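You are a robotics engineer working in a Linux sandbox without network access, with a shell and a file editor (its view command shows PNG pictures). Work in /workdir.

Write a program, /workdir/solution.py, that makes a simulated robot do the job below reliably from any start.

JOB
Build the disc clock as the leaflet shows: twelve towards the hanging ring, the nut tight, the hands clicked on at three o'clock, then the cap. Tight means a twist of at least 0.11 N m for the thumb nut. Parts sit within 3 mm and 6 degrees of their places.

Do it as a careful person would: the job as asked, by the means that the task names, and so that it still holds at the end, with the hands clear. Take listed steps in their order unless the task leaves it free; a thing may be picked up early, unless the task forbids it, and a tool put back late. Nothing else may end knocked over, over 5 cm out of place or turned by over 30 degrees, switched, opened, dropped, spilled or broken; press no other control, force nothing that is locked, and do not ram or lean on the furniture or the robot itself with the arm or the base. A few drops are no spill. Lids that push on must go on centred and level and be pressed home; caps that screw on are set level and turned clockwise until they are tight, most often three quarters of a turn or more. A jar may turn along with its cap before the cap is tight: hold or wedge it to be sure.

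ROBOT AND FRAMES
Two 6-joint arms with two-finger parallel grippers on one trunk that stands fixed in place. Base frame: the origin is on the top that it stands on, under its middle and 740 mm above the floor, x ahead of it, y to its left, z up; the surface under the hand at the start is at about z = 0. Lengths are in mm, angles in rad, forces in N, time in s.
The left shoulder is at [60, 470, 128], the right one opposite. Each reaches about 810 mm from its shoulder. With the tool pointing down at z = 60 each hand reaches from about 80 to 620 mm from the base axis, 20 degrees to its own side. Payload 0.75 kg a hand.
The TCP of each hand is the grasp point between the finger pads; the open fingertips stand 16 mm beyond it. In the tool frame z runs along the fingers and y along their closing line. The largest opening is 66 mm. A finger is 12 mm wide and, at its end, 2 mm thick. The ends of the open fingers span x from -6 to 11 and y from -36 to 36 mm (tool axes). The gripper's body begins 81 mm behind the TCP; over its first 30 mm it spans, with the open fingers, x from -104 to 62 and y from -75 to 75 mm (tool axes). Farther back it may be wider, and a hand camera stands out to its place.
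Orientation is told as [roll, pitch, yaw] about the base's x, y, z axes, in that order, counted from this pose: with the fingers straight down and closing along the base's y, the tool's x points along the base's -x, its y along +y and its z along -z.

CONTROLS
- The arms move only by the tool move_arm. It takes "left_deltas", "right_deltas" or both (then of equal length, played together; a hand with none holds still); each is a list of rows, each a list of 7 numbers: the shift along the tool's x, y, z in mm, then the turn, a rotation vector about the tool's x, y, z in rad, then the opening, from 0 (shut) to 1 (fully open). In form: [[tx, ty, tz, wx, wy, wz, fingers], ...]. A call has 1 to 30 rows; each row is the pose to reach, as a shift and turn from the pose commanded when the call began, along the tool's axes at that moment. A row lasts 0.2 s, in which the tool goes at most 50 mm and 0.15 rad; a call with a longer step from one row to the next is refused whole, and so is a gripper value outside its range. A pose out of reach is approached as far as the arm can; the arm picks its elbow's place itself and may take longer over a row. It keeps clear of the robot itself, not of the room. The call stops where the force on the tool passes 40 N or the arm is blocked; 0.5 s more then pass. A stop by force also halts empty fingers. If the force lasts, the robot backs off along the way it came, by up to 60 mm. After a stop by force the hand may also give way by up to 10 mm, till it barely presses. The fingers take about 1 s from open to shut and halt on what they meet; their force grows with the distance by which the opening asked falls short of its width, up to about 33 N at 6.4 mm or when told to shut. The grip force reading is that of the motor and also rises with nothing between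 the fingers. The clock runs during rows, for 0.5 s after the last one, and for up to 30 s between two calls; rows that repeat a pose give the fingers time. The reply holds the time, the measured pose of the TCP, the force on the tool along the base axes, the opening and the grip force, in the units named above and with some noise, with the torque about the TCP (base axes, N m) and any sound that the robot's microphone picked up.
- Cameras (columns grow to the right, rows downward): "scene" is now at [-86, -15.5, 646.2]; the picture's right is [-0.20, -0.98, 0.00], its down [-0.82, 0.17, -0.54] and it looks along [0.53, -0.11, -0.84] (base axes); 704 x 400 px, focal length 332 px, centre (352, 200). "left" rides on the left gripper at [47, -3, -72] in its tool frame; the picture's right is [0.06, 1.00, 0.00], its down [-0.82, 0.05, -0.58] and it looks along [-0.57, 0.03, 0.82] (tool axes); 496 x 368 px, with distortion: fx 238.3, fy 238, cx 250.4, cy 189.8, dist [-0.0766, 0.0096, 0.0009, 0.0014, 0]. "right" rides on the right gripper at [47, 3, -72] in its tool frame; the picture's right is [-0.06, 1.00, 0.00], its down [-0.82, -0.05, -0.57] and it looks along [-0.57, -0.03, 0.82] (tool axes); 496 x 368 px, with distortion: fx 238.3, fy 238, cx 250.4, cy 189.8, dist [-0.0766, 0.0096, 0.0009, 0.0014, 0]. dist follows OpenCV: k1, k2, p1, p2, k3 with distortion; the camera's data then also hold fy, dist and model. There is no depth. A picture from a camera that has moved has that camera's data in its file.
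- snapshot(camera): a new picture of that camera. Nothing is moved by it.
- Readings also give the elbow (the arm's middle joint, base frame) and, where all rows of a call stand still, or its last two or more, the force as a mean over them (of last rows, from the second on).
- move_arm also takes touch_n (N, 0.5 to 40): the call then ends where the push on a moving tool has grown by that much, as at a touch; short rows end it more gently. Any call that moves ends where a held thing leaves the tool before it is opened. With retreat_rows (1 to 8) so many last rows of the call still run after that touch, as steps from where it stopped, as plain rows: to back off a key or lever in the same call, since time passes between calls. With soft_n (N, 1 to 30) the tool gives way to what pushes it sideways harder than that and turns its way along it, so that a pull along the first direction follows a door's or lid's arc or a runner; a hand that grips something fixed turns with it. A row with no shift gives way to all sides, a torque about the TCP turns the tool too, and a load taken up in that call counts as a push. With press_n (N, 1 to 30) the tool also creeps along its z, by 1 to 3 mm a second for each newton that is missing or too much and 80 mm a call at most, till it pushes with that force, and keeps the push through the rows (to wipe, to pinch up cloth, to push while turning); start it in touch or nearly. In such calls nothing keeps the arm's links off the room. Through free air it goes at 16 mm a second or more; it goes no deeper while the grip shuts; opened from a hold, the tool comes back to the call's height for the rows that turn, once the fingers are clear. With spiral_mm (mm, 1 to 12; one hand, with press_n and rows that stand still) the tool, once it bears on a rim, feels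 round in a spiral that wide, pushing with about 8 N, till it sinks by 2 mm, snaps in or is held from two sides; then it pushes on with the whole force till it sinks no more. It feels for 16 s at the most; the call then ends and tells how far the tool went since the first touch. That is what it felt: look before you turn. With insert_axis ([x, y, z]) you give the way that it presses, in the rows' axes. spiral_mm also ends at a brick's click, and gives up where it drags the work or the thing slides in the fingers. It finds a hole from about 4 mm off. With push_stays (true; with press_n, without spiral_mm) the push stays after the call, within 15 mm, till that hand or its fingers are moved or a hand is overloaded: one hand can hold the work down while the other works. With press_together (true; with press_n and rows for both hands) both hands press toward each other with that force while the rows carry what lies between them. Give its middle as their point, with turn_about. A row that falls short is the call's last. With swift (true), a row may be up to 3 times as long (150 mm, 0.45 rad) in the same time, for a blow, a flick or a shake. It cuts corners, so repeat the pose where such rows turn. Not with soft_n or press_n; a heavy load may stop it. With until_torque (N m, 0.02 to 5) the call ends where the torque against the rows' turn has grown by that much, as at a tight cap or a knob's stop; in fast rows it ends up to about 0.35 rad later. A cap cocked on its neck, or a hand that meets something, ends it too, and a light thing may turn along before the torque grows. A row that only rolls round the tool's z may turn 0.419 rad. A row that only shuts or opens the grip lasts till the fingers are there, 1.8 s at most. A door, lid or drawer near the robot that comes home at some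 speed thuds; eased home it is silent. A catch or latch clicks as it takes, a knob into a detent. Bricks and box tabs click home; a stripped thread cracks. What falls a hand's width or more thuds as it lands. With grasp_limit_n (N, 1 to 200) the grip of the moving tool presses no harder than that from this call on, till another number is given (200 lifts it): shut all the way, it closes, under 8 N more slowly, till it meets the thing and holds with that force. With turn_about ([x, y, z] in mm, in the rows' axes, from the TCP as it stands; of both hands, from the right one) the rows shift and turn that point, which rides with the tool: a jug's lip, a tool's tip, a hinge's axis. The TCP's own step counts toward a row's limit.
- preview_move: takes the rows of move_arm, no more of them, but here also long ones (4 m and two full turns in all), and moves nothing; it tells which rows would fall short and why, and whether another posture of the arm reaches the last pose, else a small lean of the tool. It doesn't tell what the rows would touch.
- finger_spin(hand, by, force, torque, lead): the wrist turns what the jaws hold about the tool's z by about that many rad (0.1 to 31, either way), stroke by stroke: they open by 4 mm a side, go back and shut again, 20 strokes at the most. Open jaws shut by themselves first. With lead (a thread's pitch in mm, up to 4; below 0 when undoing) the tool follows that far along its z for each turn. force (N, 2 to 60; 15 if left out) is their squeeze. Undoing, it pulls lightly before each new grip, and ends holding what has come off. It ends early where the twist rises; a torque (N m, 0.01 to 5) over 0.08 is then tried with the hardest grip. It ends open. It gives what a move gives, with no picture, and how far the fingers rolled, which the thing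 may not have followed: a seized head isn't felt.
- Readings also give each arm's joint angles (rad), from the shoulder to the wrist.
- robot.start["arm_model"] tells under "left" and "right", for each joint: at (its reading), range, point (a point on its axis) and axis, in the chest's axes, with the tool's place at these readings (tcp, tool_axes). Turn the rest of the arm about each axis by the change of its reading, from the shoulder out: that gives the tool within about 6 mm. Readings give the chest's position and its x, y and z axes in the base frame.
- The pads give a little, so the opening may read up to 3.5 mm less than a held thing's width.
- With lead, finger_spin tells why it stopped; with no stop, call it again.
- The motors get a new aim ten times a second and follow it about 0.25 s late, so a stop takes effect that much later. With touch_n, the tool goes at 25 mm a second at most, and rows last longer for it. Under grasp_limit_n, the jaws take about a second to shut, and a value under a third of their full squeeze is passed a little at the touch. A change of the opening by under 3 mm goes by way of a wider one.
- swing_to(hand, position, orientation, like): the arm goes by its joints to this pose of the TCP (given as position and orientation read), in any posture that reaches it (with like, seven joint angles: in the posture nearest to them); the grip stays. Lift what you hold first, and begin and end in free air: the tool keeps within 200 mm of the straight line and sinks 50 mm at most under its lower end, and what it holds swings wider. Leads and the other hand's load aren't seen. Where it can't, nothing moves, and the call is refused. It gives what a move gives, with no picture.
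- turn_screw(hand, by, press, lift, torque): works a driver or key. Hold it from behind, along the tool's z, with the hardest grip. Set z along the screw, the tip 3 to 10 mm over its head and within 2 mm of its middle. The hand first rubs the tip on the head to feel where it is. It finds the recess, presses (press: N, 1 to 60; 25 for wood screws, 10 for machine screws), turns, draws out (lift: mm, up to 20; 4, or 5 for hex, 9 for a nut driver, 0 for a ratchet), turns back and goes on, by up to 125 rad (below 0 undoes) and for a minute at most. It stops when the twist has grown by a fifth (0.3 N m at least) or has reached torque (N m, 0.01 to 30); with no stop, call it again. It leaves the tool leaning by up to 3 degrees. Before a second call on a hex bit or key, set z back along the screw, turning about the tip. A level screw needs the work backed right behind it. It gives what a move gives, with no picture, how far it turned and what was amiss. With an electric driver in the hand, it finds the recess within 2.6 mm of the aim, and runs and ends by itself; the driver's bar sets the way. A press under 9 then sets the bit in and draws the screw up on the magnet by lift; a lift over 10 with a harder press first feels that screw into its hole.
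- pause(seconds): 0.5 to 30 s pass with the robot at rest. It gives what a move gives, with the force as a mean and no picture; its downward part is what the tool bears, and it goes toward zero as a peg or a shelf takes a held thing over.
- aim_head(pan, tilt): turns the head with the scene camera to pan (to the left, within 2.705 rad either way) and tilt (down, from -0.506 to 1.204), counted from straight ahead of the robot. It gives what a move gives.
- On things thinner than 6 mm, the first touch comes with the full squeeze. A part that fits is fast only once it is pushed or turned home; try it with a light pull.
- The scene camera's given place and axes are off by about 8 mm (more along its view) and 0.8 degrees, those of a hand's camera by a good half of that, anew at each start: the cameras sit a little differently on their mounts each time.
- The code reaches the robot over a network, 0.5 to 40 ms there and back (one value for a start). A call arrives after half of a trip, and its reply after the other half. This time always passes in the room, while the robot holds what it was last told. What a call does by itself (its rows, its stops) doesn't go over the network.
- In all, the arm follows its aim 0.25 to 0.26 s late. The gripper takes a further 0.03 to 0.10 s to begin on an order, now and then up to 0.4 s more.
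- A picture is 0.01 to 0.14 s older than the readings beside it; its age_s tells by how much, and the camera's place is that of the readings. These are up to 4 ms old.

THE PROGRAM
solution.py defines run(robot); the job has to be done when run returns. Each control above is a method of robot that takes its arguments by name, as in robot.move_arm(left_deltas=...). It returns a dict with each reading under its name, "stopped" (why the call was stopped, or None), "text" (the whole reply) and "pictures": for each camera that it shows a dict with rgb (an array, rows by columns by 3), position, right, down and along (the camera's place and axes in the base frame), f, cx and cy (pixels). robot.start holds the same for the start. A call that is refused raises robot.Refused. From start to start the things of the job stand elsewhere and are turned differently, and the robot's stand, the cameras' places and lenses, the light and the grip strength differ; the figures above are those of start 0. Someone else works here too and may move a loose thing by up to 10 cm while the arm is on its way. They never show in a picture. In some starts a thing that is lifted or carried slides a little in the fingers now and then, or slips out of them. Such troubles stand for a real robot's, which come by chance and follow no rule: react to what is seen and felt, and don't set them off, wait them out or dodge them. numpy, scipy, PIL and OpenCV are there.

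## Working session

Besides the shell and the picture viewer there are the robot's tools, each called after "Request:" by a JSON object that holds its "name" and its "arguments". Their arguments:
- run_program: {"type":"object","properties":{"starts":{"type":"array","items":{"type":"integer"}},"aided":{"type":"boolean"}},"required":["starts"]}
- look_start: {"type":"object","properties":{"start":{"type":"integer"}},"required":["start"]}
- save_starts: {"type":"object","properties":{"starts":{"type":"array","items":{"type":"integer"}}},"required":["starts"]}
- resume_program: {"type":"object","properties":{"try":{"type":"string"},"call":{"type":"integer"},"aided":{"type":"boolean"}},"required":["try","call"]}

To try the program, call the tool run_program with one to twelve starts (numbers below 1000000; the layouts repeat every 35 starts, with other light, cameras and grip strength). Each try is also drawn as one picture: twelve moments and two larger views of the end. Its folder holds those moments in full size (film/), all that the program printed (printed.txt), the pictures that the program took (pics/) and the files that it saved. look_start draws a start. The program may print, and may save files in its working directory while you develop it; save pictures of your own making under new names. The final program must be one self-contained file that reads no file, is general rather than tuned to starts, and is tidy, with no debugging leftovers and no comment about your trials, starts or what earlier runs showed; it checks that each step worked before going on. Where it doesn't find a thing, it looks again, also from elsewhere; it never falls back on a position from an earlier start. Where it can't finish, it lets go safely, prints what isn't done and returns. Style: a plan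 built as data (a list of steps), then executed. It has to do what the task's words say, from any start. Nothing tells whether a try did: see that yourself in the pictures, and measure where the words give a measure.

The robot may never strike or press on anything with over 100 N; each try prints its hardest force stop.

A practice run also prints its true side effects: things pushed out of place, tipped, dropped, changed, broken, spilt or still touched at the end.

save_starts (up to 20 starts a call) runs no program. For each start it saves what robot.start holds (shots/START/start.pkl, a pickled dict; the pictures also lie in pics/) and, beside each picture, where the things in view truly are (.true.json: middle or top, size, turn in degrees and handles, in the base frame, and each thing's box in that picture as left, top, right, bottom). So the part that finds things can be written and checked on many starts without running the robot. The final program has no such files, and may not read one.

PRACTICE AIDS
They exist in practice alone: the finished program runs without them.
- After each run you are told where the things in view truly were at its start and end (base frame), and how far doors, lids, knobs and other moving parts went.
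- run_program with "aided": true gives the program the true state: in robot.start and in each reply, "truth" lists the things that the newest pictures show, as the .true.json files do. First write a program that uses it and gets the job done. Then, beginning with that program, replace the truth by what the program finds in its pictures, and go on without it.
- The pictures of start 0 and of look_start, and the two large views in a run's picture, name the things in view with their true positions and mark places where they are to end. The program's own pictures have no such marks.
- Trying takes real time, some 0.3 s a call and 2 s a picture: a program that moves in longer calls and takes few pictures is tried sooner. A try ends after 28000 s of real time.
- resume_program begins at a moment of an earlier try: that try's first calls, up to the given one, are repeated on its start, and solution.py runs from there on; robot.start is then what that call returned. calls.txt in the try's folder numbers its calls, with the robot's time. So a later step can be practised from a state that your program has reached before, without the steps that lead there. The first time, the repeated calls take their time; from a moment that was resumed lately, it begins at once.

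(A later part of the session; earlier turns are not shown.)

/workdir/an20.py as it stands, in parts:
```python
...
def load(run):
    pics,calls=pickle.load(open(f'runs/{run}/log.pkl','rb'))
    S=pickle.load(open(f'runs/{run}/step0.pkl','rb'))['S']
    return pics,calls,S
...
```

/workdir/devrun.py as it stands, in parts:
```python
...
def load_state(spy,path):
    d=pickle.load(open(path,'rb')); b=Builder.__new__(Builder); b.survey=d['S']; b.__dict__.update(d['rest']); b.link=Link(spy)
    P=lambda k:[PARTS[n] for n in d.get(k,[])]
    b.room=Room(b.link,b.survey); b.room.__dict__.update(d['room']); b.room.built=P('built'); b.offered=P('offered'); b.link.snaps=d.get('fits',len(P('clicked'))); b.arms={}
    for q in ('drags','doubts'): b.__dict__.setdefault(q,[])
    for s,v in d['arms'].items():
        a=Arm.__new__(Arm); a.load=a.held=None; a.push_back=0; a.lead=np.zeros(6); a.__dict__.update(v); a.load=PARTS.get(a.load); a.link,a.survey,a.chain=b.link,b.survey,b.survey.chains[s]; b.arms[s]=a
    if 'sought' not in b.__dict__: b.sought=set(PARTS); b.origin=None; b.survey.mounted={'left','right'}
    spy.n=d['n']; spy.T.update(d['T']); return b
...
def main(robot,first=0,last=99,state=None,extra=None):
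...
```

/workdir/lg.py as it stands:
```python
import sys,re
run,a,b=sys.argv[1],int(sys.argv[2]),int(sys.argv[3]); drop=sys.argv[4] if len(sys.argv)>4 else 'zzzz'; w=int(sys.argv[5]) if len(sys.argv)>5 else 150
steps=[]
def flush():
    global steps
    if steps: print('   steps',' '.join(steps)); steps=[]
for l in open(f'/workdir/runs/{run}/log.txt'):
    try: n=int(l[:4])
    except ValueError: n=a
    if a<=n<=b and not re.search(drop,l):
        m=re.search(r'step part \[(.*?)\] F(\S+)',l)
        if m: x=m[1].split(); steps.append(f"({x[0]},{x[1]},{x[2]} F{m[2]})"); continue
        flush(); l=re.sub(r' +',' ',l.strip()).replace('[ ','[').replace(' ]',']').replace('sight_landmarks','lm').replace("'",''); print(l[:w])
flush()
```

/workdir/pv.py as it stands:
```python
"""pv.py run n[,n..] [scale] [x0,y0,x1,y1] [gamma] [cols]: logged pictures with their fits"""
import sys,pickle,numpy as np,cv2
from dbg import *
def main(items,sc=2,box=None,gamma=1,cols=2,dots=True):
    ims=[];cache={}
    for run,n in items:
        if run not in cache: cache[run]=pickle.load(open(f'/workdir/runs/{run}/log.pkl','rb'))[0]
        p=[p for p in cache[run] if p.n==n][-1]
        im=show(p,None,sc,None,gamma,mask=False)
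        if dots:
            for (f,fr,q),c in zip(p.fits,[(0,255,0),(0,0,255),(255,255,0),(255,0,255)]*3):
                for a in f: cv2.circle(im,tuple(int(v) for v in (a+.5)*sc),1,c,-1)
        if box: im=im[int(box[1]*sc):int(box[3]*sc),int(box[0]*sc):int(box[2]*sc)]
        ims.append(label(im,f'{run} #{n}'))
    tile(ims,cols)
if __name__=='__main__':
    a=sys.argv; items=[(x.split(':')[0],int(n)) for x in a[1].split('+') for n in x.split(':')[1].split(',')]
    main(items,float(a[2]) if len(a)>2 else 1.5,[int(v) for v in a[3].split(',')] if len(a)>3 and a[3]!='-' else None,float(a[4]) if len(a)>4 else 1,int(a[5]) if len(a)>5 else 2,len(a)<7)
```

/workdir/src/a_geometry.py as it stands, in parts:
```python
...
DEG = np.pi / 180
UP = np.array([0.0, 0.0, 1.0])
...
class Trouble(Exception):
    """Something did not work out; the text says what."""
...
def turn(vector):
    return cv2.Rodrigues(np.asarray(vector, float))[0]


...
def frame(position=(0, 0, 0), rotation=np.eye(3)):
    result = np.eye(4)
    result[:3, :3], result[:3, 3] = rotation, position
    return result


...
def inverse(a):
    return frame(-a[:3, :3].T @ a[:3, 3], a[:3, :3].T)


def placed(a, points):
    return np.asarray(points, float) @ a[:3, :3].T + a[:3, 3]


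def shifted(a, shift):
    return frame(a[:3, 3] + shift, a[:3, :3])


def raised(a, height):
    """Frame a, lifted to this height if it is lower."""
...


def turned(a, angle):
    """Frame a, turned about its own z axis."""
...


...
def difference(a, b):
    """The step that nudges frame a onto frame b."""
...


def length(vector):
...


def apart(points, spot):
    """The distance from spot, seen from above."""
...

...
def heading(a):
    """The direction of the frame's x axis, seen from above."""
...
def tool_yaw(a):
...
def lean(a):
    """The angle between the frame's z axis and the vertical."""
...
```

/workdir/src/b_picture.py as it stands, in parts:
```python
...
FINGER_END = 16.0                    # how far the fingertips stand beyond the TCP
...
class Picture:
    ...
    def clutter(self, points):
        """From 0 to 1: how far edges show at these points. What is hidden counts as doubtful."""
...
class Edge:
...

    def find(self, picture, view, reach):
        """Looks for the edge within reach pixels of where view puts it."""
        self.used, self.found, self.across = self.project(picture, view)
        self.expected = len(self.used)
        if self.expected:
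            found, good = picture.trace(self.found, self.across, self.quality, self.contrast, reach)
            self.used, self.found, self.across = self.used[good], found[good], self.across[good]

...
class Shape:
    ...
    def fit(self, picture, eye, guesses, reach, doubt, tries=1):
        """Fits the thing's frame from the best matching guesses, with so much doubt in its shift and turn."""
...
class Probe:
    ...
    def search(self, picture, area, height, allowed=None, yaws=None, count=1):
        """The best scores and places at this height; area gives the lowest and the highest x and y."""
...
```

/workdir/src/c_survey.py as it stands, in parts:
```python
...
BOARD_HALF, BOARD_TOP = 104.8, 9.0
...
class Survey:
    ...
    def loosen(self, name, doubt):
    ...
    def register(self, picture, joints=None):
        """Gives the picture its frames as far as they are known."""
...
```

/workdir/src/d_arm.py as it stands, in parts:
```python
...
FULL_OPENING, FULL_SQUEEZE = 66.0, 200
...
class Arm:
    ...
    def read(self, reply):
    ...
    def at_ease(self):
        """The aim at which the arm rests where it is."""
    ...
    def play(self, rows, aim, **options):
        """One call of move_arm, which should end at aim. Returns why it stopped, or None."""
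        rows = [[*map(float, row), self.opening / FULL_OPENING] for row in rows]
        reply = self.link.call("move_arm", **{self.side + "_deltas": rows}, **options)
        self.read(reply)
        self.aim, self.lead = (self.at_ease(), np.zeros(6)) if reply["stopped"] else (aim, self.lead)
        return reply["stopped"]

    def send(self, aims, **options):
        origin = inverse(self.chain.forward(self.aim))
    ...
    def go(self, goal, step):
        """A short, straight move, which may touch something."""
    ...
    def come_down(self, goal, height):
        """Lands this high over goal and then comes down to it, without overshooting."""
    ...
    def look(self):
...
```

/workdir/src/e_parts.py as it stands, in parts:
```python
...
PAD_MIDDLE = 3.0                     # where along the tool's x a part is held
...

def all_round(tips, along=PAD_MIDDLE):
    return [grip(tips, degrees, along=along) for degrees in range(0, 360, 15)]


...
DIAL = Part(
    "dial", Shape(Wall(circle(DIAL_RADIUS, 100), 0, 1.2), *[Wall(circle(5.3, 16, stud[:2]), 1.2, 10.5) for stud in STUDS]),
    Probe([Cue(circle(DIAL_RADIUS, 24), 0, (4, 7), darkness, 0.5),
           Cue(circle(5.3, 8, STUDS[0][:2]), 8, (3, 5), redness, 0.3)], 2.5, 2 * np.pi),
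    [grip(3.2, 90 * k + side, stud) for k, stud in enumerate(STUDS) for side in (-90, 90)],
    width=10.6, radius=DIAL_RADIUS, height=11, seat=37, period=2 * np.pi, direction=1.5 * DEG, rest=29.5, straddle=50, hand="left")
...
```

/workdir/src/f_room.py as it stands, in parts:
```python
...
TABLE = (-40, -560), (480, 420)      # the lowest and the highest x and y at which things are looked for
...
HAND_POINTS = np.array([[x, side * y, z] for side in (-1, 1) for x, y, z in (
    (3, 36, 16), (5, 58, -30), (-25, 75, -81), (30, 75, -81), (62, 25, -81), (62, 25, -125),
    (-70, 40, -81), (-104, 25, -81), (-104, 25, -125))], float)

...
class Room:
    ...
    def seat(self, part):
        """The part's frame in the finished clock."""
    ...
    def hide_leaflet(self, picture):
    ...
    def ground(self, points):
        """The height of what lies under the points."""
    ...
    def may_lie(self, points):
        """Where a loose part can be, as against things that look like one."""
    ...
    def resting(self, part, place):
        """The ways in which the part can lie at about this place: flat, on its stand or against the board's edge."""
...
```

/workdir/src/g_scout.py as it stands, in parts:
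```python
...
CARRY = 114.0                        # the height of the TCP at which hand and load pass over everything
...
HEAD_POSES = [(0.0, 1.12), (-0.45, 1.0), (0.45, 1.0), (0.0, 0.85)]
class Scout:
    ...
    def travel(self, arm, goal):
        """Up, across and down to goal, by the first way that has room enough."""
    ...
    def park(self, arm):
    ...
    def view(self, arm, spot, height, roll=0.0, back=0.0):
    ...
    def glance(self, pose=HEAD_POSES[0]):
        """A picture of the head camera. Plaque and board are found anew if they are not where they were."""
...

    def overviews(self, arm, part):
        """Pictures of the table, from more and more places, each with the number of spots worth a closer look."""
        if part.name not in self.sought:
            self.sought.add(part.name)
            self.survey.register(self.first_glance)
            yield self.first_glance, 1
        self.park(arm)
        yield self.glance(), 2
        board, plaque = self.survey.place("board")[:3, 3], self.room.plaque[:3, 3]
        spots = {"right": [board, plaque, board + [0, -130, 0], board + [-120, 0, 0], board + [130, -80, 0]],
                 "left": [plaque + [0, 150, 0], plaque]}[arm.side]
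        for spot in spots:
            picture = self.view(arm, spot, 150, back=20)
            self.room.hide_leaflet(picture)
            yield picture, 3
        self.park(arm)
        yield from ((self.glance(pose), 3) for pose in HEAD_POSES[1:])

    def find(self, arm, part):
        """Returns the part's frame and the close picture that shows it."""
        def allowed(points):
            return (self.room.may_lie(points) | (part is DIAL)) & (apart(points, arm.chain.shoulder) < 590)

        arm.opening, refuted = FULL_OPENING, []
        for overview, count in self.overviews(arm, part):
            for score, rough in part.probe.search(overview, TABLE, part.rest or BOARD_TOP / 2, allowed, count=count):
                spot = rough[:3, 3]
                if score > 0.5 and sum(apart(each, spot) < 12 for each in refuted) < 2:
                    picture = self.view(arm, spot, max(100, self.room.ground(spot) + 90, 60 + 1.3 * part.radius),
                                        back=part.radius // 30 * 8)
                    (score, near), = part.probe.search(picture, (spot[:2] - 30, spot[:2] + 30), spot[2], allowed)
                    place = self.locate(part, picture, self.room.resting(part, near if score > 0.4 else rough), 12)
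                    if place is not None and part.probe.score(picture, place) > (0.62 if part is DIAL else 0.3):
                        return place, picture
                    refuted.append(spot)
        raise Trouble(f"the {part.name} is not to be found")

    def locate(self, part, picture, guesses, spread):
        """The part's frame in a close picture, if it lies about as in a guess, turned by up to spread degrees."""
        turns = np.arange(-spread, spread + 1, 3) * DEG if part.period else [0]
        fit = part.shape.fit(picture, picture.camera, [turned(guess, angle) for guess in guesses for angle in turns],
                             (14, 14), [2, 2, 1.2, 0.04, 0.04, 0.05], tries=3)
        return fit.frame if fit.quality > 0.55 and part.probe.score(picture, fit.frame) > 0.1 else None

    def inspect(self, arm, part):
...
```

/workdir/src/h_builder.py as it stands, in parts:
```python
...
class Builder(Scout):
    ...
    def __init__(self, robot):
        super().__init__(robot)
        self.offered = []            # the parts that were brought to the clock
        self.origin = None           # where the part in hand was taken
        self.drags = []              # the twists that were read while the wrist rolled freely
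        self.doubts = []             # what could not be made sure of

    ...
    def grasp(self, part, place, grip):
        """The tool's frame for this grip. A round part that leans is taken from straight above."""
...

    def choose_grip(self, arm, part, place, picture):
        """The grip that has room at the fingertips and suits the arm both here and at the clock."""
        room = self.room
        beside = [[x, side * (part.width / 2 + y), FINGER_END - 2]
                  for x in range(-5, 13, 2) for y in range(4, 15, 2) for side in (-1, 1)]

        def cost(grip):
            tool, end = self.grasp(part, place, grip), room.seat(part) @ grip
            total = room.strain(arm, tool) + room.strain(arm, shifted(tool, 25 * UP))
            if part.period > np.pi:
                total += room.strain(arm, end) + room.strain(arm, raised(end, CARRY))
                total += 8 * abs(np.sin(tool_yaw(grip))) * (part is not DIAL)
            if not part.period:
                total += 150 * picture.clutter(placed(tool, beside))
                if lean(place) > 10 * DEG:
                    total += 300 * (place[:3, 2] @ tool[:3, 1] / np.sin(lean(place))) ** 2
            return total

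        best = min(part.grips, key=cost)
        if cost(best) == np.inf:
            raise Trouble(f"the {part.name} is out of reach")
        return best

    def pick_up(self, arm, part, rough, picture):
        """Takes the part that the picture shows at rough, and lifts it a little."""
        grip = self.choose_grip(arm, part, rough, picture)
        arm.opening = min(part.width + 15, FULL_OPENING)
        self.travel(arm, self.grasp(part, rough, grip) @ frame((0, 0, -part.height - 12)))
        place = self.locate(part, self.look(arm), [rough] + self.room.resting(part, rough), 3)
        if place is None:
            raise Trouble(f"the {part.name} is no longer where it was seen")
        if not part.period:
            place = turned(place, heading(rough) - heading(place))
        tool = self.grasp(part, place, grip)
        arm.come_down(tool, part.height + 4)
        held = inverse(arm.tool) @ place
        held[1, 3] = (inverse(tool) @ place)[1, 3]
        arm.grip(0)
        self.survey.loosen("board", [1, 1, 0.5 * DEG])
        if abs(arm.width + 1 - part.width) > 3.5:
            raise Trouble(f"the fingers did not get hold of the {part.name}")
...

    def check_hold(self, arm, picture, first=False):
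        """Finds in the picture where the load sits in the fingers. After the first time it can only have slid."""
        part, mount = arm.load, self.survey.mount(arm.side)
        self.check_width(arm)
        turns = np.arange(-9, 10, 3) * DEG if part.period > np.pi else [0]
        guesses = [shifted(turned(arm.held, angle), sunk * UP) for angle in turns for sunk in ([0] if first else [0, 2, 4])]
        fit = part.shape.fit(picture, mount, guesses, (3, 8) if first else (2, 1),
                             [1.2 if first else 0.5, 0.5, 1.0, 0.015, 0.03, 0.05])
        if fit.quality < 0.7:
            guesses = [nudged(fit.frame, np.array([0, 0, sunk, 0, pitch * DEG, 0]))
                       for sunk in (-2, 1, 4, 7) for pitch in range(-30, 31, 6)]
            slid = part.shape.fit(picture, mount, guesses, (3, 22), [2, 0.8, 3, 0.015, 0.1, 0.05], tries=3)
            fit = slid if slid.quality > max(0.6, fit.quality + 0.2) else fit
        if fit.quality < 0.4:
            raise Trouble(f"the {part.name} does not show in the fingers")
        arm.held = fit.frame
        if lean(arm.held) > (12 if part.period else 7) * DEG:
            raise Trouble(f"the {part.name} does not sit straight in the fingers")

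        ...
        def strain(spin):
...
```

```bash
cd /workdir && python3 - <<'EOF'
import pickle,lib
P,C=pickle.load(open('runs/030_start18/log.pkl','rb'))
for n,k,a,r in C:
    if n==94: print([ (q,str(v)[:140]) for q,v in r.items() if 'reach' in q or q=='stopped'], len(a['right_deltas']))
EOF
python3 lg.py 030_start23 220 262 'lm #|travel' 170 | head -60
```

```text
[('stopped', 'None'), ('right hand out of reach, approached as far as the arm can', "row 15 (row 15: the arm would meet the robot's body; short by 14.0 mm and 0.035 rad)")] 25
220 lm #220 right {plaque: 83} pl [159.4 46.6 0.] y11.6 t0.0 <[158.2 47.1 0.] y12 t0>
220 fit #220 [159.9 45.4 40.4] y11.6 t0.5 q0.68 s1
220 inspect washer [0.2 -1.2 2.2] y-0.0 t0.5 <[158. 47. 38.] y-31 t0> <[158.2 47.1 0.] y12 t0>
220 ===== 10 start the nut on its thread
220 search #4 0.76[89. -184.]
222 lm #222 right {board: 75} MISSING [plaque] pl [159.4 46.4 0.] y11.6 t0.0 <[158.2 47.1 0.] y12 t0>
223 lm #223 scene {board: 121, plaque: 136} pl [158.3 47. 0.] y11.4 t0.0 <[158.2 47.1 0.] y12 t0>
223 lm #222 right {board: 75} MISSING [plaque] pl [158.3 47. 0.] y11.4 t0.0 <[158.2 47.1 0.] y12 t0>
223 search #222 0.80[88. -178.]
223 fit #222 [84.8 -177.9 9.1] y0.0 t0.6 q0.14 s2
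223 locate nut None <[104. -294. -2.] y-170 t50>
225 lm #225 scene {board: 164, plaque: 138} pl [158.1 47. 0.] y11.4 t0.0 <[158.2 47.1 0.] y12 t0>
225 search #225 0.65[89. -184.] 0.64[210. 44.]
227 lm #227 right {board: 74} MISSING [plaque] pl [158.1 47. 0.] y11.4 t0.0 <[158.2 47.1 0.] y12 t0>
228 lm #228 scene {board: 122, plaque: 136} pl [158.1 47. 0.] y11.4 t0.0 <[158.2 47.1 0.] y12 t0>
228 lm #227 right {board: 74} MISSING [plaque] pl [158.1 47. 0.] y11.4 t0.0 <[158.2 47.1 0.] y12 t0>
228 search #227 0.82[88. -179.]
228 fit #227 [86.4 -176.6 9.4] y0.0 t0.4 q0.20 s3
228 locate nut None <[104. -294. -2.] y-170 t50>
230 lm #230 right {plaque: 78} pl [159.6 45.4 0.] y11.5 t0.0 <[158.2 47.1 0.] y12 t0>
230 search #230 0.60[200. 46.]
230 fit #230 [196.6 47.4 37.9] y-0.0 t0.3 q0.32 s0
230 locate nut None <[104. -294. -2.] y-170 t50>
232 lm #232 right {board: 97, plaque: 40} pl [160. 45.3 0.] y11.5 t0.0 <[158.2 47.1 0.] y12 t0>
232 search #232 0.77[84. -178.] 0.57[122. 88.] 0.57[90. -209.]
234 lm #234 right {plaque: 70} pl [160. 45.1 0.] y11.6 t0.0 <[158.2 47.1 0.] y12 t0>
234 search #234 0.56[146. 84.]
234 fit #234 [152.5 77.4 37.9] y0.0 t0.1 q0.35 s0
234 locate nut None <[104. -294. -2.] y-170 t50>
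236 lm #236 right {board: 83} MISSING [plaque] pl [160. 45. 0.] y11.5 t0.0 <[158.2 47.1 0.] y12 t0>
237 lm #237 scene {board: 123, plaque: 136} pl [158.2 47. 0.] y11.4 t0.0 <[158.2 47.1 0.] y12 t0>
237 lm #236 right {board: 83} MISSING [plaque] pl [158.2 47. 0.] y11.4 t0.0 <[158.2 47.1 0.] y12 t0>
237 search #236 0.60[94. -188.]
237 fit #236 [85.7 -176.7 9.2] y0.0 t0.5 q0.11 s2
237 locate nut None <[104. -294. -2.] y-170 t50>
239 lm #239 right {plaque: 106} pl [160.4 44.9 0.] y11.5 t0.0 <[158.2 47.1 0.] y12 t0>
239 search #239 0.57[120. 58.] 0.55[202. 78.] 0.54[186. 16.]
241 lm #241 right {plaque: 83} pl [160.4 44.9 0.] y11.5 t0.0 <[158.2 47.1 0.] y12 t0>
241 search #241 0.55[125. 54.]
241 fit #241 [128.6 61.9 38.6] y-0.0 t0.7 q0.31 s1
241 locate nut None <[104. -294. -2.] y-170 t50>
243 lm #243 right {plaque: 73} pl [160.4 44.9 0.] y11.5 t0.0 <[158.2 47.1 0.] y12 t0>
243 search #243 0.54[186. 82.]
243 fit #243 [180.5 76.5 38.7] y-0.0 t0.7 q0.46 s1
243 locate nut None <[104. -294. -2.] y-170 t50>
245 lm #245 right {plaque: 92} pl [160.5 45.1 0.] y11.5 t0.0 <[158.2 47.1 0.] y12 t0>
245 search #245 0.55[182. 18.]
245 fit #245 [191.2 23.4 38.4] y-0.0 t0.4 q0.49 s0
245 locate nut None <[104. -294. -2.] y-170 t50>
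247 lm #247 right {board: 82, plaque: 20} pl [162.2 48.8 0.] y8.6 t0.0 <[158.2 47.1 0.] y12 t0>
247 search #247 0.50[101. -298.] 0.48[227. 76.] 0.44[194. 103.]
249 lm #249 right {board: 30, plaque: 17} pl [162.5 45.6 0.] y8.9 t0.0 <[158.2 47.1 0.] y12 t0>
249 search #249 0.82[90. -178.] 0.52[140. 90.] 0.50[84. -209.]
251 lm #251 right {plaque: 73} pl [161.3 44.9 0.] y11.1 t0.0 <[158.2 47.1 0.] y12 t0>
251 search #251 0.55[144. 82.]
251 fit #251 [151. 76.6 38.1] y-0.0 t0.5 q0.37 s0
251 locate nut None <[104. -294. -2.] y-170 t50>
253 lm #253 right {board: 80} MISSING [plaque] pl [161.1 44.7 0.] y11.2 t0.0 <[158.2 47.1 0.] y12 t0>
254 lm #254 scene {board: 122, plaque: 134} pl [158.4 47.2 0.] y11.4 t0.0 <[158.2 47.1 0.] y12 t0>
254 lm #253 right {board: 80} MISSING [plaque] pl [158.4 47.2 0.] y11.4 t0.0 <[158.2 47.1 0.] y12 t0>
```

```bash
cd /workdir && cat z.py | head -40; python3 z.py 030_start23 nut 40 3 220 400
```

```text
"""z.py run part half scale [a b]: crops round a part's true place in all logged hand pictures"""
import sys,pickle,numpy as np,cv2,devrun
from dbg import *
from devrun import NAMES
run,part,half,sc=sys.argv[1],NAMES.get(sys.argv[2],sys.argv[2]),int(sys.argv[3]),float(sys.argv[4])
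a,b=(int(sys.argv[5]),int(sys.argv[6])) if len(sys.argv)>6 else (0,9999)
P=pickle.load(open(f'/workdir/runs/{run}/log.pkl','rb'))[0]; ims=[]
for p in P:
    if a<=p.n<=b and part in p.truth:
        c=np.array(p.truth[part]['centre'],float); u=p.project(c)
        if p.shows(u[None])[0] and (p.name!='scene' or len(sys.argv)>7):
            im=cv2.getRectSubPix(p.rgb,(2*half,2*half),tuple(map(float,u)))[:,:,::-1]
            ims.append(label(cv2.resize(im,None,fx=sc,fy=sc,interpolation=cv2.INTER_CUBIC),f'#{p.n}'))
print(len(ims)); tile(ims[:18],6)
4
```

View /workdir/tmp/a.png

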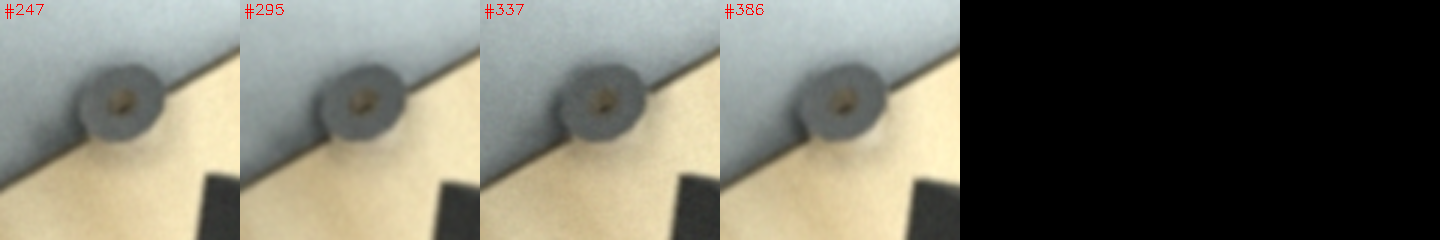

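```bash
cd /workdir && grep -h "locate [a-z]" runs/030*/log.txt -B1 | grep -B1 probe | grep -o "q[01]\.[0-9]*\|locate [a-z]*\|probe.*" | paste - - - | awk '{a[$3]=a[$3]" "substr($1,2)"/"$5} END{for(k in a) print k,a[k]}'
cat > sub.py <<'EOF'
D='src/d_arm.py'; H='src/h_builder.py'; E='src/e_parts.py'; I='src/i_plan.py'; R='src/f_room.py'; S='src/g_scout.py'; B='src/b_picture.py'; C='src/c_survey.py'; A='src/a_geometry.py'
def sub(path,old,new):
    s=open(path).read(); assert s.count(old)==1,(path,old[:60],s.count(old)); open(path,'w').write(s.replace(old,new))
def between(path,a,b,new):
    s=open(path).read(); i=s.index(a); j=s.index(b,i) if b else len(s); open(path,'w').write(s[:i]+new+s[j:])
EOF
python3 - <<'EOF'
from sub import *
sub(R,'''    (3, 36, 16), (5, 58, -30), (-25, 75, -81), (30, 75, -81), (62, 25, -81), (62, 25, -125),
    (-70, 40, -81), (-104, 25, -81), (-104, 25, -125))], float)''','''    (3, 36, 16), (5, 58, -30), (-20, 75, -81), (20, 75, -81), (42, 42, -81), (62, 12, -81), (62, 12, -125),
    (-45, 45, -81), (-75, 15, -81), (-104, 12, -81), (-104, 30, -81), (-104, 30, -125))], float)''')
sub(D,'''        self.read(reply)
        self.aim, self.lead = (self.at_ease(), np.zeros(6)) if reply["stopped"] else (aim, self.lead)
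        return reply["stopped"]
''','''        self.read(reply)
        stopped = reply["stopped"] or next((value for key, value in reply.items() if "out of reach" in key), None)
        self.aim, self.lead = (self.at_ease(), np.zeros(6)) if stopped else (aim, self.lead)
        return stopped
''')
between(S,"    def find(self","    def locate(",'''    def find(self, arm, part):
        """Returns the part's frame and the close picture that shows it. A spot is looked at from two sides at most."""
        def looks(points):
            return sum(apart(points, spot) < 12 for spot in refuted)

        def allowed(points):
            free = self.room.may_lie(points) | (part is DIAL)
            return free & (apart(points, arm.chain.shoulder) < 590) & (looks(points) < 2)

        arm.opening, refuted = FULL_OPENING, []
        for overview, count, least in self.overviews(arm, part):
            for score, rough in part.probe.search(overview, TABLE, part.rest or BOARD_TOP / 2, allowed, count=count):
                spot = rough[:3, 3]
                if score < least:
                    break
                picture = self.view(arm, spot, max(100, self.room.ground(spot) + 90, 60 + 1.3 * part.radius),
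                                    roll=2.0 * looks(spot), back=part.radius // 30 * 8)
                (score, near), = part.probe.search(picture, (spot[:2] - 30, spot[:2] + 30), spot[2], allowed)
                for start in [near] * (score > 0.4) + [rough]:
                    place = self.locate(part, picture, self.room.resting(part, start), 12)
                    if place is not None and (part is not DIAL or part.probe.score(picture, place) > 0.62):
                        return place, picture
                refuted.append(spot)
        raise Trouble(f"the {part.name} is not to be found")

''')
sub(S,'''        return fit.frame if fit.quality > 0.55 and part.probe.score(picture, fit.frame) > 0.1 else None
''','''        colours = part.probe.score(picture, fit.frame)
        return fit.frame if fit.quality > 0.55 and colours > 0 and fit.quality + colours / 2 > 0.8 else None
''')
between(S,"    def overviews(","    def find(self",'''    def overviews(self, arm, part):
        """Pictures from more and more places, each with how many spots are worth a closer look, and from what score."""
        if part.name not in self.sought:
            self.sought.add(part.name)
            self.survey.register(self.first_glance)
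            yield self.first_glance, 1, 0.5
        self.park(arm)
        yield self.glance(), 2, 0.5
        board, plaque = self.survey.place("board")[:3, 3], self.room.plaque[:3, 3]
        spots = {"right": [board, board + [0, -130, 0], board + [-120, 0, 0], board + [130, -80, 0], plaque],
                 "left": [plaque + [0, 150, 0], plaque]}[arm.side]
        for spot in spots:
            picture = self.view(arm, spot, 150, back=20)
            self.room.hide_leaflet(picture)
            yield picture, 3, 0.35
        self.park(arm)
        yield from ((self.glance(pose), 3, 0.35) for pose in HEAD_POSES[1:])

''')
between(H,"    def choose_grip(","    def check_hold(",'''    def choose_grip(self, arm, part, place, picture):
        """The grip that has room at the fingertips and suits the arm both here and at the clock.

        Beside something tall the hand may lean. A grip that has missed is shunned.
        """
        room = self.room
        beside = [[x, side * (part.width / 2 + y), FINGER_END - 2]
                  for x in range(-5, 13, 2) for y in range(4, 15, 2) for side in (-1, 1)]

        def cost(grip):
            tool, end = self.grasp(part, place, grip), room.seat(part) @ grip
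            total = room.strain(arm, tool) + room.strain(arm, shifted(tool, 25 * UP)) + 80 * lean(grip)
            total += 12 * sum(length(difference(tool, each)[3:]) < 0.4 for each in self.missed)
            if part.period > np.pi:
                total += room.strain(arm, end) + room.strain(arm, raised(end, CARRY))
                total += 8 * abs(np.sin(tool_yaw(grip))) * (part is not DIAL)
            if not part.period:
                total += 150 * picture.clutter(placed(tool, beside))
                if lean(place) > 10 * DEG:
                    total += 300 * (place[:3, 2] @ tool[:3, 1] / np.sin(lean(place))) ** 2
            return total

        best = min(part.grips, key=cost)
        if cost(best) > 25:
            best = min([best] + [pitched(grip, angle * DEG) for grip in part.grips for angle in (-18, 18)], key=cost)
        if cost(best) == np.inf:
            raise Trouble(f"the {part.name} is out of reach")
        return best

    def pick_up(self, arm, part, place, picture):
        """Takes the part that the picture shows at about this place, and lifts it a little."""
        arm.opening = min(part.width + 15, FULL_OPENING)
        for _ in range(2):
            rough, grip = place, self.choose_grip(arm, part, place, picture)
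            self.travel(arm, self.grasp(part, rough, grip) @ frame((0, 0, -part.height - 12)))
            place = self.locate(part, self.look(arm), [rough] + self.room.resting(part, rough), 3)
            if place is None:
                raise Trouble(f"the {part.name} is no longer where it was seen")
            if not part.period:
                place = turned(place, heading(rough) - heading(place))
            if length(place[:3, 2] - rough[:3, 2]) < 0.2:
                break
        tool = self.grasp(part, place, grip)
        self.missed.append(tool)
        arm.come_down(tool, part.height + 4)
        held = inverse(arm.tool) @ place
        held[1, 3] = (inverse(tool) @ place)[1, 3]
        arm.grip(0)
        self.survey.loosen("board", [1, 1, 0.5 * DEG])
        if abs(arm.width + 1 - part.width) > 3.5:
            raise Trouble(f"the fingers did not get hold of the {part.name}")
        arm.load, arm.held, self.origin, self.missed = part, held, place, []
        arm.go(tool @ frame((0, 0, -14)), 4)
        self.check_hold(arm, arm.look(), first=True)

''')
sub(H,'''        self.drags = []  ''','''        self.missed = []             # where the tool has just failed to take a part
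        self.drags = []  ''')
sub(E,'''def all_round(''','''def pitched(tool, angle):
    """The tool, leant about the line between its fingertips."""
    tips = frame((PAD_MIDDLE, 0, FINGER_END))
    return tool @ tips @ frame((0, 0, 0), turn((0, angle, 0))) @ inverse(tips)


def all_round(''')
EOF
sed -i "s/for q in ('drags','doubts')/for q in ('drags','doubts','missed')/" devrun.py
sed -i "s/lambda s,r,arm,p:f\"{fr(arm.held)} w{arm.width}\",lambda s,arm,p:/lambda s,r,arm,p,**k:f\"{fr(arm.held)} w{arm.width}\",lambda s,arm,p,**k:/" devrun.py
python3 build.py
cat > solution.py <<'EOF'
import sys; sys.path.insert(0,'/workdir')
import devrun,lib
lib.ATTEMPTS=4
def run(robot): devrun.main(robot,6,6,'030_start18')
EOF
```

```text
dial  0.91/0.93 0.85/0.21 0.88/0.75 0.81/0.73 0.94/0.92 0.80/0.22 0.88/0.75 0.81/0.75 0.90/0.93 0.80/0.74
spacer  0.89/0.71 0.95/0.75 0.85/0.94 0.92/1.00 0.67/0.39 0.79/0.54 0.57/0.38 0.78/0.50 0.67/0.37 0.95/0.49 0.60/0.52 0.74/0.52 0.89/0.70 0.85/0.80 1.00/0.90 1.00/0.91 0.88/0.93 0.99/0.84 0.84/0.87 0.96/0.83 0.84/0.91 0.97/0.86
cap  1.00/1.00 0.97/1.00 1.00/1.00 1.00/1.00 0.72/1.00 0.97/1.00 0.97/1.00
nut  1.00/0.84 0.91/0.83 1.00/1.00 1.00/1.00 1.00/1.00 0.97/1.00 1.00/1.00 1.00/1.00
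washer  0.65/1.00 0.82/1.00 1.00/1.00 0.97/1.00 0.63/1.00 0.77/1.00 0.68/1.00 0.74/1.00 0.74/1.00 0.83/1.00 0.69/1.00 0.77/1.00
movement  0.84/0.62 0.96/1.00 0.84/0.95 0.81/0.93 0.85/0.99 0.91/0.99 0.91/0.99 0.86/0.97 0.92/0.98 0.92/0.94 0.92/0.96 0.91/0.93 0.91/0.96 0.96/0.96 0.95/0.97
hour  1.00/0.85 1.00/0.98 0.95/1.00 1.00/0.98 0.96/1.00 1.00/0.97
minute  1.00/0.96 0.98/0.88 0.99/0.99 0.98/0.96 0.99/0.97 1.00/0.96
```

Request:
{"name": "resume_program", "arguments": {"try": "030_start18", "call": 90, "aided": true}}

```text
start 18: the program ran to its end; ended at 310 s after 79 calls; force stops 0; side effects: none; picture: runs/032_start18/film.png
truly, at the start (base frame, mm): clock plaque middle [160.0, 20.0, 10.0], turned -92.0 degrees; rubber spacer middle [33.0, -77.0, 12.0], turned 112.0 degrees; painted dial middle [103.0, 226.0, 35.0], turned -82.0 degrees; brass washer middle [218.0, -254.0, 18.0], turned -89.0 degrees; clock movement middle [47.0, -277.0, 40.0], turned -57.0 degrees; thumb nut middle [140.0, -266.0, 14.0], turned -88.0 degrees; hour hand middle [82.0, -189.0, 21.0], turned -89.0 degrees; minute hand middle [90.0, -120.0, 21.0], turned -89.0 degrees; centre cap middle [174.0, -211.0, 15.0], turned -72.0 degrees; clock parts board middle [142.0, -180.0, 12.0], turned -89.0 degrees; brush box middle [220.0, -723.0, 10.0], turned 1.0 degrees
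truly, at the end (base frame, mm): clock plaque middle [157.0, 18.0, 10.0], turned -93.0 degrees; rubber spacer middle [148.0, 18.0, 34.0], turned 63.0 degrees; painted dial middle [103.0, 226.0, 35.0], turned -82.0 degrees; brass washer middle [218.0, -254.0, 18.0], turned -89.0 degrees; clock movement middle [148.0, 18.0, 43.0], turned -93.0 degrees; thumb nut middle [140.0, -266.0, 14.0], turned -88.0 degrees; hour hand middle [82.0, -190.0, 21.0], turned -89.0 degrees; minute hand middle [90.0, -120.0, 21.0], turned -89.0 degrees; clock parts board middle [142.0, -180.0, 12.0], turned -89.0 degrees; clock leaflet middle [383.0, 26.0, 133.0], turned -87.0 degrees; dial rest middle [103.0, 226.0, 18.0], turned -107.0 degrees
OK 6@90 end@169 [] snaps 1 pops 0
['106:the spacer does not sit straight in the fingers'] real 159 cpu 3
```

```bash
cd /workdir && python3 lg.py 032_start18 90 170 'lm #|fit #' 150 | head -60
cat > solution.py <<'EOF'
import sys; sys.path.insert(0,'/workdir')
import devrun,lib
lib.ATTEMPTS=4
def run(robot): devrun.main(robot,10,16,'030_start23')
EOF
```

```text
90 ===== 6 put the spacer on
90 search #4 0.82[32. -75.]
91 travel right [82.2 -80.4 100.] J5 1.71 err [0.5 2.2 0.1] clr 28 w66.0
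92 lm #92 right {board: 45, plaque: 21} pl [147.6 21.7 0.] y-2.2 t0.0 <[149. 19.5 0.] y-3 t0>
92 search #92 0.60[40. -72.]
92 locate spacer [31.4 -75.3 -0.2] y0.0 t0.4 <[33. -77. -3.] y112 t29> probe 0.35
92 pick_up > spacer
93 travel right [43.6 -82.2 35.5] J5 1.83 err [0.2 -1.6 0.] clr 32 w47.0
94 lm #94 right {} pl [147.6 21.7 0.] y-2.2 t0.0 <[149. 19.5 0.] y-3 t0>
94 locate spacer [35.1 -76.8 7.7] y2.5 t29.9 <[33. -77. -3.] y112 t29> probe 0.65
95 travel right [45.4 -83. 42.5] J5 1.83 err [1.8 -2.6 0.7] clr 35 w47.0
96 lm #96 right {} pl [147.6 21.7 0.] y-2.2 t0.0 <[149. 19.5 0.] y-3 t0>
96 locate spacer [35. -77. 7.9] y2.4 t30.7 <[33. -77. -3.] y112 t29> probe 0.70
100 land [-0.2 0.4 -0.1] tip [38.7 -79.1 19.7] F0.5 T0.01 w47.0
103 push 0 tip [33.8 -78. 7.5] F-0.8 T0.01 w47.0
103 come_down err [-1.7 -0.4 -1.] tip [33.8 -78. 7.5] F-0.8 T0.01 w47.0
104 grip 0 tip [33.8 -77.8 7.7] F-0.2 T-0.04 w29.7
105 go err [1.1 1.9 2.8] part [-106.6 -99.6 25.] F-1.8 T0.04 w29.7
106 check_hold > was [-0.4 0.2 15.4] y142.9 t48.9 truth-in-tool [-3. -0.5 26.1] <[40. -78. 14.] y115 t32>
106 TROUBLE the spacer does not sit straight in the fingers
106 lay_down > spacer
107 travel right [84.7 -82.7 114.] J5 1.71 err [1.1 0.3 -0.8] clr 33 w28.8
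108 lm #108 right {board: 37, plaque: 10} pl [147.6 21.6 0.] y-2.2 t0.0 <[149. 19.5 0.] y-3 t0>
109 travel right [201.8 -113.6 55.] J5 1.40 err [2. 0.1 0.1] clr 39 w28.8
113 land [0.5 -0.6 -0.5] part [55.8 -135.9 31.3] F0.2 T0.03 w28.8
115 push 0 part [56.2 -132.6 18.8] F0.4 T0.03 w28.7
115 come_down err [0.9 2.6 7.9] part [56.2 -132.6 18.8] F0.4 T0.03 w28.7
116 grip 39.7 tip [202.8 -110.7 17.9] F-0.5 T-0.01 w39.7
117 go err [0.8 1.4 2.1] tip [203.7 -109.2 38.] F-2.2 T-0.02 w39.7
118 travel right [280. -330. 220.] J5 0.67 err [-3. -0.2 2.6] clr 113 w65.7
119 lm #119 scene {board: 166, plaque: 114} pl [148.1 21.8 0.] y-2.3 t0.0 <[149. 19.5 0.] y-3 t0>
119 search #119 0.97[212. -110.] 0.72[222. -255.]
120 travel right [212.5 -110. 100.] J5 0.09 err [0. 0.5 -1.3] clr 75 w65.7
121 lm #121 right {board: 62, plaque: 55} pl [148.2 21.8 0.] y-2.3 t0.0 <[149. 19.5 0.] y-3 t0>
121 search #121 0.87[212. -110.]
121 locate spacer [209.6 -111.2 9.] y0.0 t1.7 <[209. -114. 9.] y149 t0> probe 0.90
121 pick_up > spacer
122 travel right [206.7 -110.3 47.] J5 -1.61 err [0.5 -0. -2.6] clr 75 w46.7
123 lm #123 right {board: 36, plaque: 15} pl [148.3 21.8 0.] y-2.3 t0.0 <[149. 19.5 0.] y-3 t0>
123 locate spacer [209.4 -111. 8.6] y0.1 t2.3 <[209. -114. 9.] y149 t0> probe 0.93
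127 land [0.9 -0.6 -0.4] tip [207.3 -110.7 22.2] F0.4 T0.01 w46.7
131 push 0 tip [207. -111.1 9.2] F-1.0 T-0.03 w46.7
131 come_down err [0.7 -0.9 -1.4] tip [207. -111.1 9.2] F-1.0 T-0.03 w46.7
132 grip 0 tip [207.1 -111. 9.4] F-0.1 T-0.02 w28.6
133 go err [0.9 -0.5 1.7] part [61.2 -133.2 25.8] F-1.7 T0.09 w28.6
134 check_hold > was [2.3 0. 16.6] y-14.9 t2.2 truth-in-tool [1.5 3. 16.4] <[208. -114. 26.] y140 t1>
134 check_hold [-0. -0.1 16.6] y-15.0 t0.8 w28.6
134 put_on > spacer
135 travel right [148.2 21.6 101.6] J5 -0.05 err [0.7 -3.7 1.4] clr 45 w28.6
136 lm #136 right {plaque: 61} pl [148.3 21.9 0.] y-2.4 t0.0 <[149. 19.5 0.] y-3 t0>
136 check_hold > was [-0. -0.1 16.6] y-15.0 t0.8 truth-in-tool [3.1 -0.4 16.] <[149. 15. 87.] y63 t1>
136 check_hold [0.1 -0.1 16.7] y-15.0 t0.3 w28.6
144 land [-0.6 -0.4 -1.1] part [-0.5 0.1 75.9] F-0.4 T0.00 w28.6
144 lower > spacer
   steps (-0.3,1.5,76.1 F0.4) (-0.6,-0.5,72.4 F-0.4) (-0.6,1.4,71.3 F1.1) (-0.5,0.9,68.3 F1.0) (-0.7,0.2,65.4 F1.1) (-0.5,0.8,63.2 F1.3) (-0.3,1.3,61.4 F1.2) (-0.4,1.7,58.5 F1.2) (-0.3,1.8,55.8 F1.2) (-0.4,1.3,53.4 F1.2) (-0.2,1.7,50.8 F1.3) (-0.4,1.9,50.3 F8.8)
158 wiggle [-0.4 1.9 50.3] (1.5,) part [-2.1 -3.2 45.8] F0.2 T0.02 w28.6
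   steps (-1.3,-1.5,45.4 F1.8) (-1.2,-1.3,44.1 F1.6) (-1.1,-0.7,41.2 F2.1) (-1.1,-0.4,38.9 F2.3) (-1.2,-0.2,36. F2.1) (-1.1,-0.1,34. F1.2) (-1.,-0.6,29.8 F0.8)
166 grip 39.6 tip [-1.4 -0.3 30.2] F0.7 T0.00 w39.6
167 go err [-0.2 -1.4 0.1] tip [-1.7 -1.8 48.3] F-1.9 T0.02 w39.6
168 travel right [149.4 6.9 114.] J5 -0.16 err [0.7 -1.1 -1.8] clr 49 w65.6
```

Request:
{"name": "resume_program", "arguments": {"try": "030_start23", "call": 220, "aided": true}}

```text
start 23: the program ran to its end; ended at 881 s after 249 calls; force stops 0; side effects: none; picture: runs/033_start23/film.png
truly, at the start (base frame, mm): clock plaque middle [167.0, 51.0, 10.0], turned -78.0 degrees; rubber spacer middle [131.0, -75.0, 12.0], turned -31.0 degrees; painted dial middle [94.0, 262.0, 35.0], turned -58.0 degrees; brass washer middle [223.0, -260.0, 18.0], turned -90.0 degrees; clock movement middle [319.0, -317.0, 31.0], turned -9.0 degrees; thumb nut middle [104.0, -294.0, 12.0], turned -170.0 degrees; hour hand middle [88.0, -194.0, 21.0], turned -90.0 degrees; minute hand middle [97.0, -125.0, 21.0], turned -90.0 degrees; centre cap middle [116.0, -205.0, 15.0], turned 18.0 degrees; clock leaflet middle [394.0, 30.0, 133.0], turned -86.0 degrees; clock parts board middle [148.0, -185.0, 12.0], turned -90.0 degrees; dial rest middle [94.0, 262.0, 18.0], turned -83.0 degrees; brush box middle [220.0, -723.0, 10.0], turned 1.0 degrees
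truly, at the end (base frame, mm): clock plaque middle [167.0, 49.0, 10.0], turned -78.0 degrees; painted dial middle [159.0, 47.0, 43.0], turned -76.0 degrees; brass washer middle [158.0, 47.0, 39.0], turned -31.0 degrees; clock movement middle [158.0, 47.0, 43.0], turned 102.0 degrees; hour hand middle [88.0, -195.0, 21.0], turned -90.0 degrees; minute hand middle [97.0, -125.0, 21.0], turned -90.0 degrees; centre cap middle [116.0, -205.0, 15.0], turned 18.0 degrees; dial rest middle [94.0, 262.0, 18.0], turned -83.0 degrees; clock leaflet middle [394.0, 30.0, 133.0], turned -86.0 degrees; clock parts board middle [148.0, -185.0, 12.0], turned -90.0 degrees
FAIL Trouble('the nut is not to be found') 10@220 469
['252:the nut does not sit straight in the fingers', '330:the nut is not to be found', '400:the nut is not to be found', '469:the nut is not to be found'] real 581 cpu 38
```

```bash
cd /workdir && python3 lg.py 033_start23 232 275 'lm #|fit #' 150 | head -48; python3 pv.py 033_start23:242,252,254,265,267 1 - 0.8 3
```

```text
232 travel right [90.5 -209. 100.] J5 0.01 err [-0.2 -0.2 -2.1] clr 97 w65.9
233 lm #233 right {board: 84} MISSING [plaque] pl [158.2 46.3 0.] y11.5 t0.0 <[158.2 47.1 0.] y12 t0>
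234 lm #234 scene {board: 122, plaque: 138} pl [158. 46.4 0.] y11.3 t0.0 <[158.2 47.1 0.] y12 t0>
234 lm #233 right {board: 84} MISSING [plaque] pl [158. 46.4 0.] y11.3 t0.0 <[158.2 47.1 0.] y12 t0>
234 search #233 0.45[92. -210.]
234 locate nut None <[104. -294. -2.] y-170 t50>
234 locate nut None <[104. -294. -2.] y-170 t50>
235 travel right [120.5 88. 128.2] J5 0.01 err [-0.6 1.1 2.5] clr 60 w65.9
236 lm #236 right {plaque: 68} pl [158.6 45.3 0.] y11.5 t0.0 <[158.2 47.1 0.] y12 t0>
236 search #236 0.57[144. 84.]
236 locate nut None <[104. -294. -2.] y-170 t50>
236 locate nut None <[104. -294. -2.] y-170 t50>
237 travel right [210.5 83.5 110.] J5 0.02 err [2.1 -0.6 -3.] clr 77 w65.9
238 lm #238 right {plaque: 65} pl [158.7 45.3 0.] y11.6 t0.0 <[158.2 47.1 0.] y12 t0>
238 search #238 0.54[180. 82.]
238 locate nut None <[104. -294. -2.] y-170 t50>
238 locate nut None <[104. -294. -2.] y-170 t50>
239 travel right [136.6 -334.9 150.] J5 -0.01 err [0.9 -2.8 2.] clr 30 w65.9
240 lm #240 right {board: 82, plaque: 20} pl [160.3 48.3 0.] y9.1 t0.0 <[158.2 47.1 0.] y12 t0>
240 search #240 0.49[101. -298.] 0.49[224. 74.] 0.41[192. 103.]
241 travel right [101. -297.5 100.] J5 0.02 err [-0.8 1.6 -3.2] clr 58 w65.9
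242 lm #242 right {board: 88, plaque: 28} pl [160.4 46.8 0.] y9.3 t0.0 <[158.2 47.1 0.] y12 t0>
242 search #242 0.63[101. -298.]
242 locate nut [100.5 -292.7 7.] y1.6 t44.4 <[104. -294. -2.] y-170 t50> probe 0.66
242 pick_up > nut
243 travel right [100.6 -294.9 45.] J5 -0.23 err [-2.6 0.3 -0.6] clr 57 w38.1
244 lm #244 right {board: 27} pl [160.4 46.8 0.] y9.3 t0.0 <[158.2 47.1 0.] y12 t0>
244 locate nut [100.5 -292.5 8.8] y0.6 t50.3 <[104. -294. -2.] y-170 t50> probe 0.58
246 land [-0.8 -0.9 -2.2] tip [99.6 -295.9 20.2] F0.3 T0.01 w38.1
249 push 0 tip [99.2 -295.7 9.3] F-1.6 T0.02 w38.1
249 come_down err [-1.2 -0.7 0.2] tip [99.2 -295.7 9.3] F-1.6 T0.02 w38.1
250 grip 0 tip [99.1 -296. 9.6] F-0.4 T-0.03 w22.6
251 go err [-0.2 0.5 3.5] part [-60. -337.9 26.2] F-2.3 T-0.04 w22.6
252 check_hold > was [-3.2 -0.1 16.5] y-90.4 t50.2 truth-in-tool [-1.2 -2.7 27.7] <[103. -293. 15.] y-168 t46>
252 TROUBLE the nut does not sit straight in the fingers
252 lay_down > nut
253 travel right [100.5 -292.5 114.] J5 -0.24 err [0.3 -1.3 0.5] clr 59 w22.6
254 lm #254 right {board: 40} pl [160.4 46.7 0.] y9.3 t0.0 <[158.2 47.1 0.] y12 t0>
255 travel right [18.8 -315.9 43.1] J5 0.25 err [-1.1 0.2 -0.3] clr 38 w22.6
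259 land [0.8 0.2 -0.4] part [-140.7 -359.4 18.6] F0.3 T0.03 w22.6
261 push 0 part [-142. -353.9 8.9] F-1.9 T-0.02 w22.6
261 come_down err [-0.3 5.3 6.7] part [-142. -353.9 8.9] F-1.9 T-0.02 w22.6
262 grip 33.6 tip [19. -309.9 8.9] F-0.4 T0.03 w33.7
263 go err [-0.3 1.5 3.3] tip [18.6 -308.2 30.2] F-2.1 T-0.03 w33.7
264 travel right [280. -330. 220.] J5 0.57 err [-0.4 0.1 -0.8] clr 106 w65.5
265 lm #265 scene {board: 167, plaque: 138} pl [158.5 46.5 0.] y11.1 t0.0 <[158.2 47.1 0.] y12 t0>
265 search #265 0.69[88. -184.] 0.64[210. 44.]
266 travel right [87.5 -183.5 100.] J5 0.03 err [-2.4 3. 1.7] clr 71 w65.5
```

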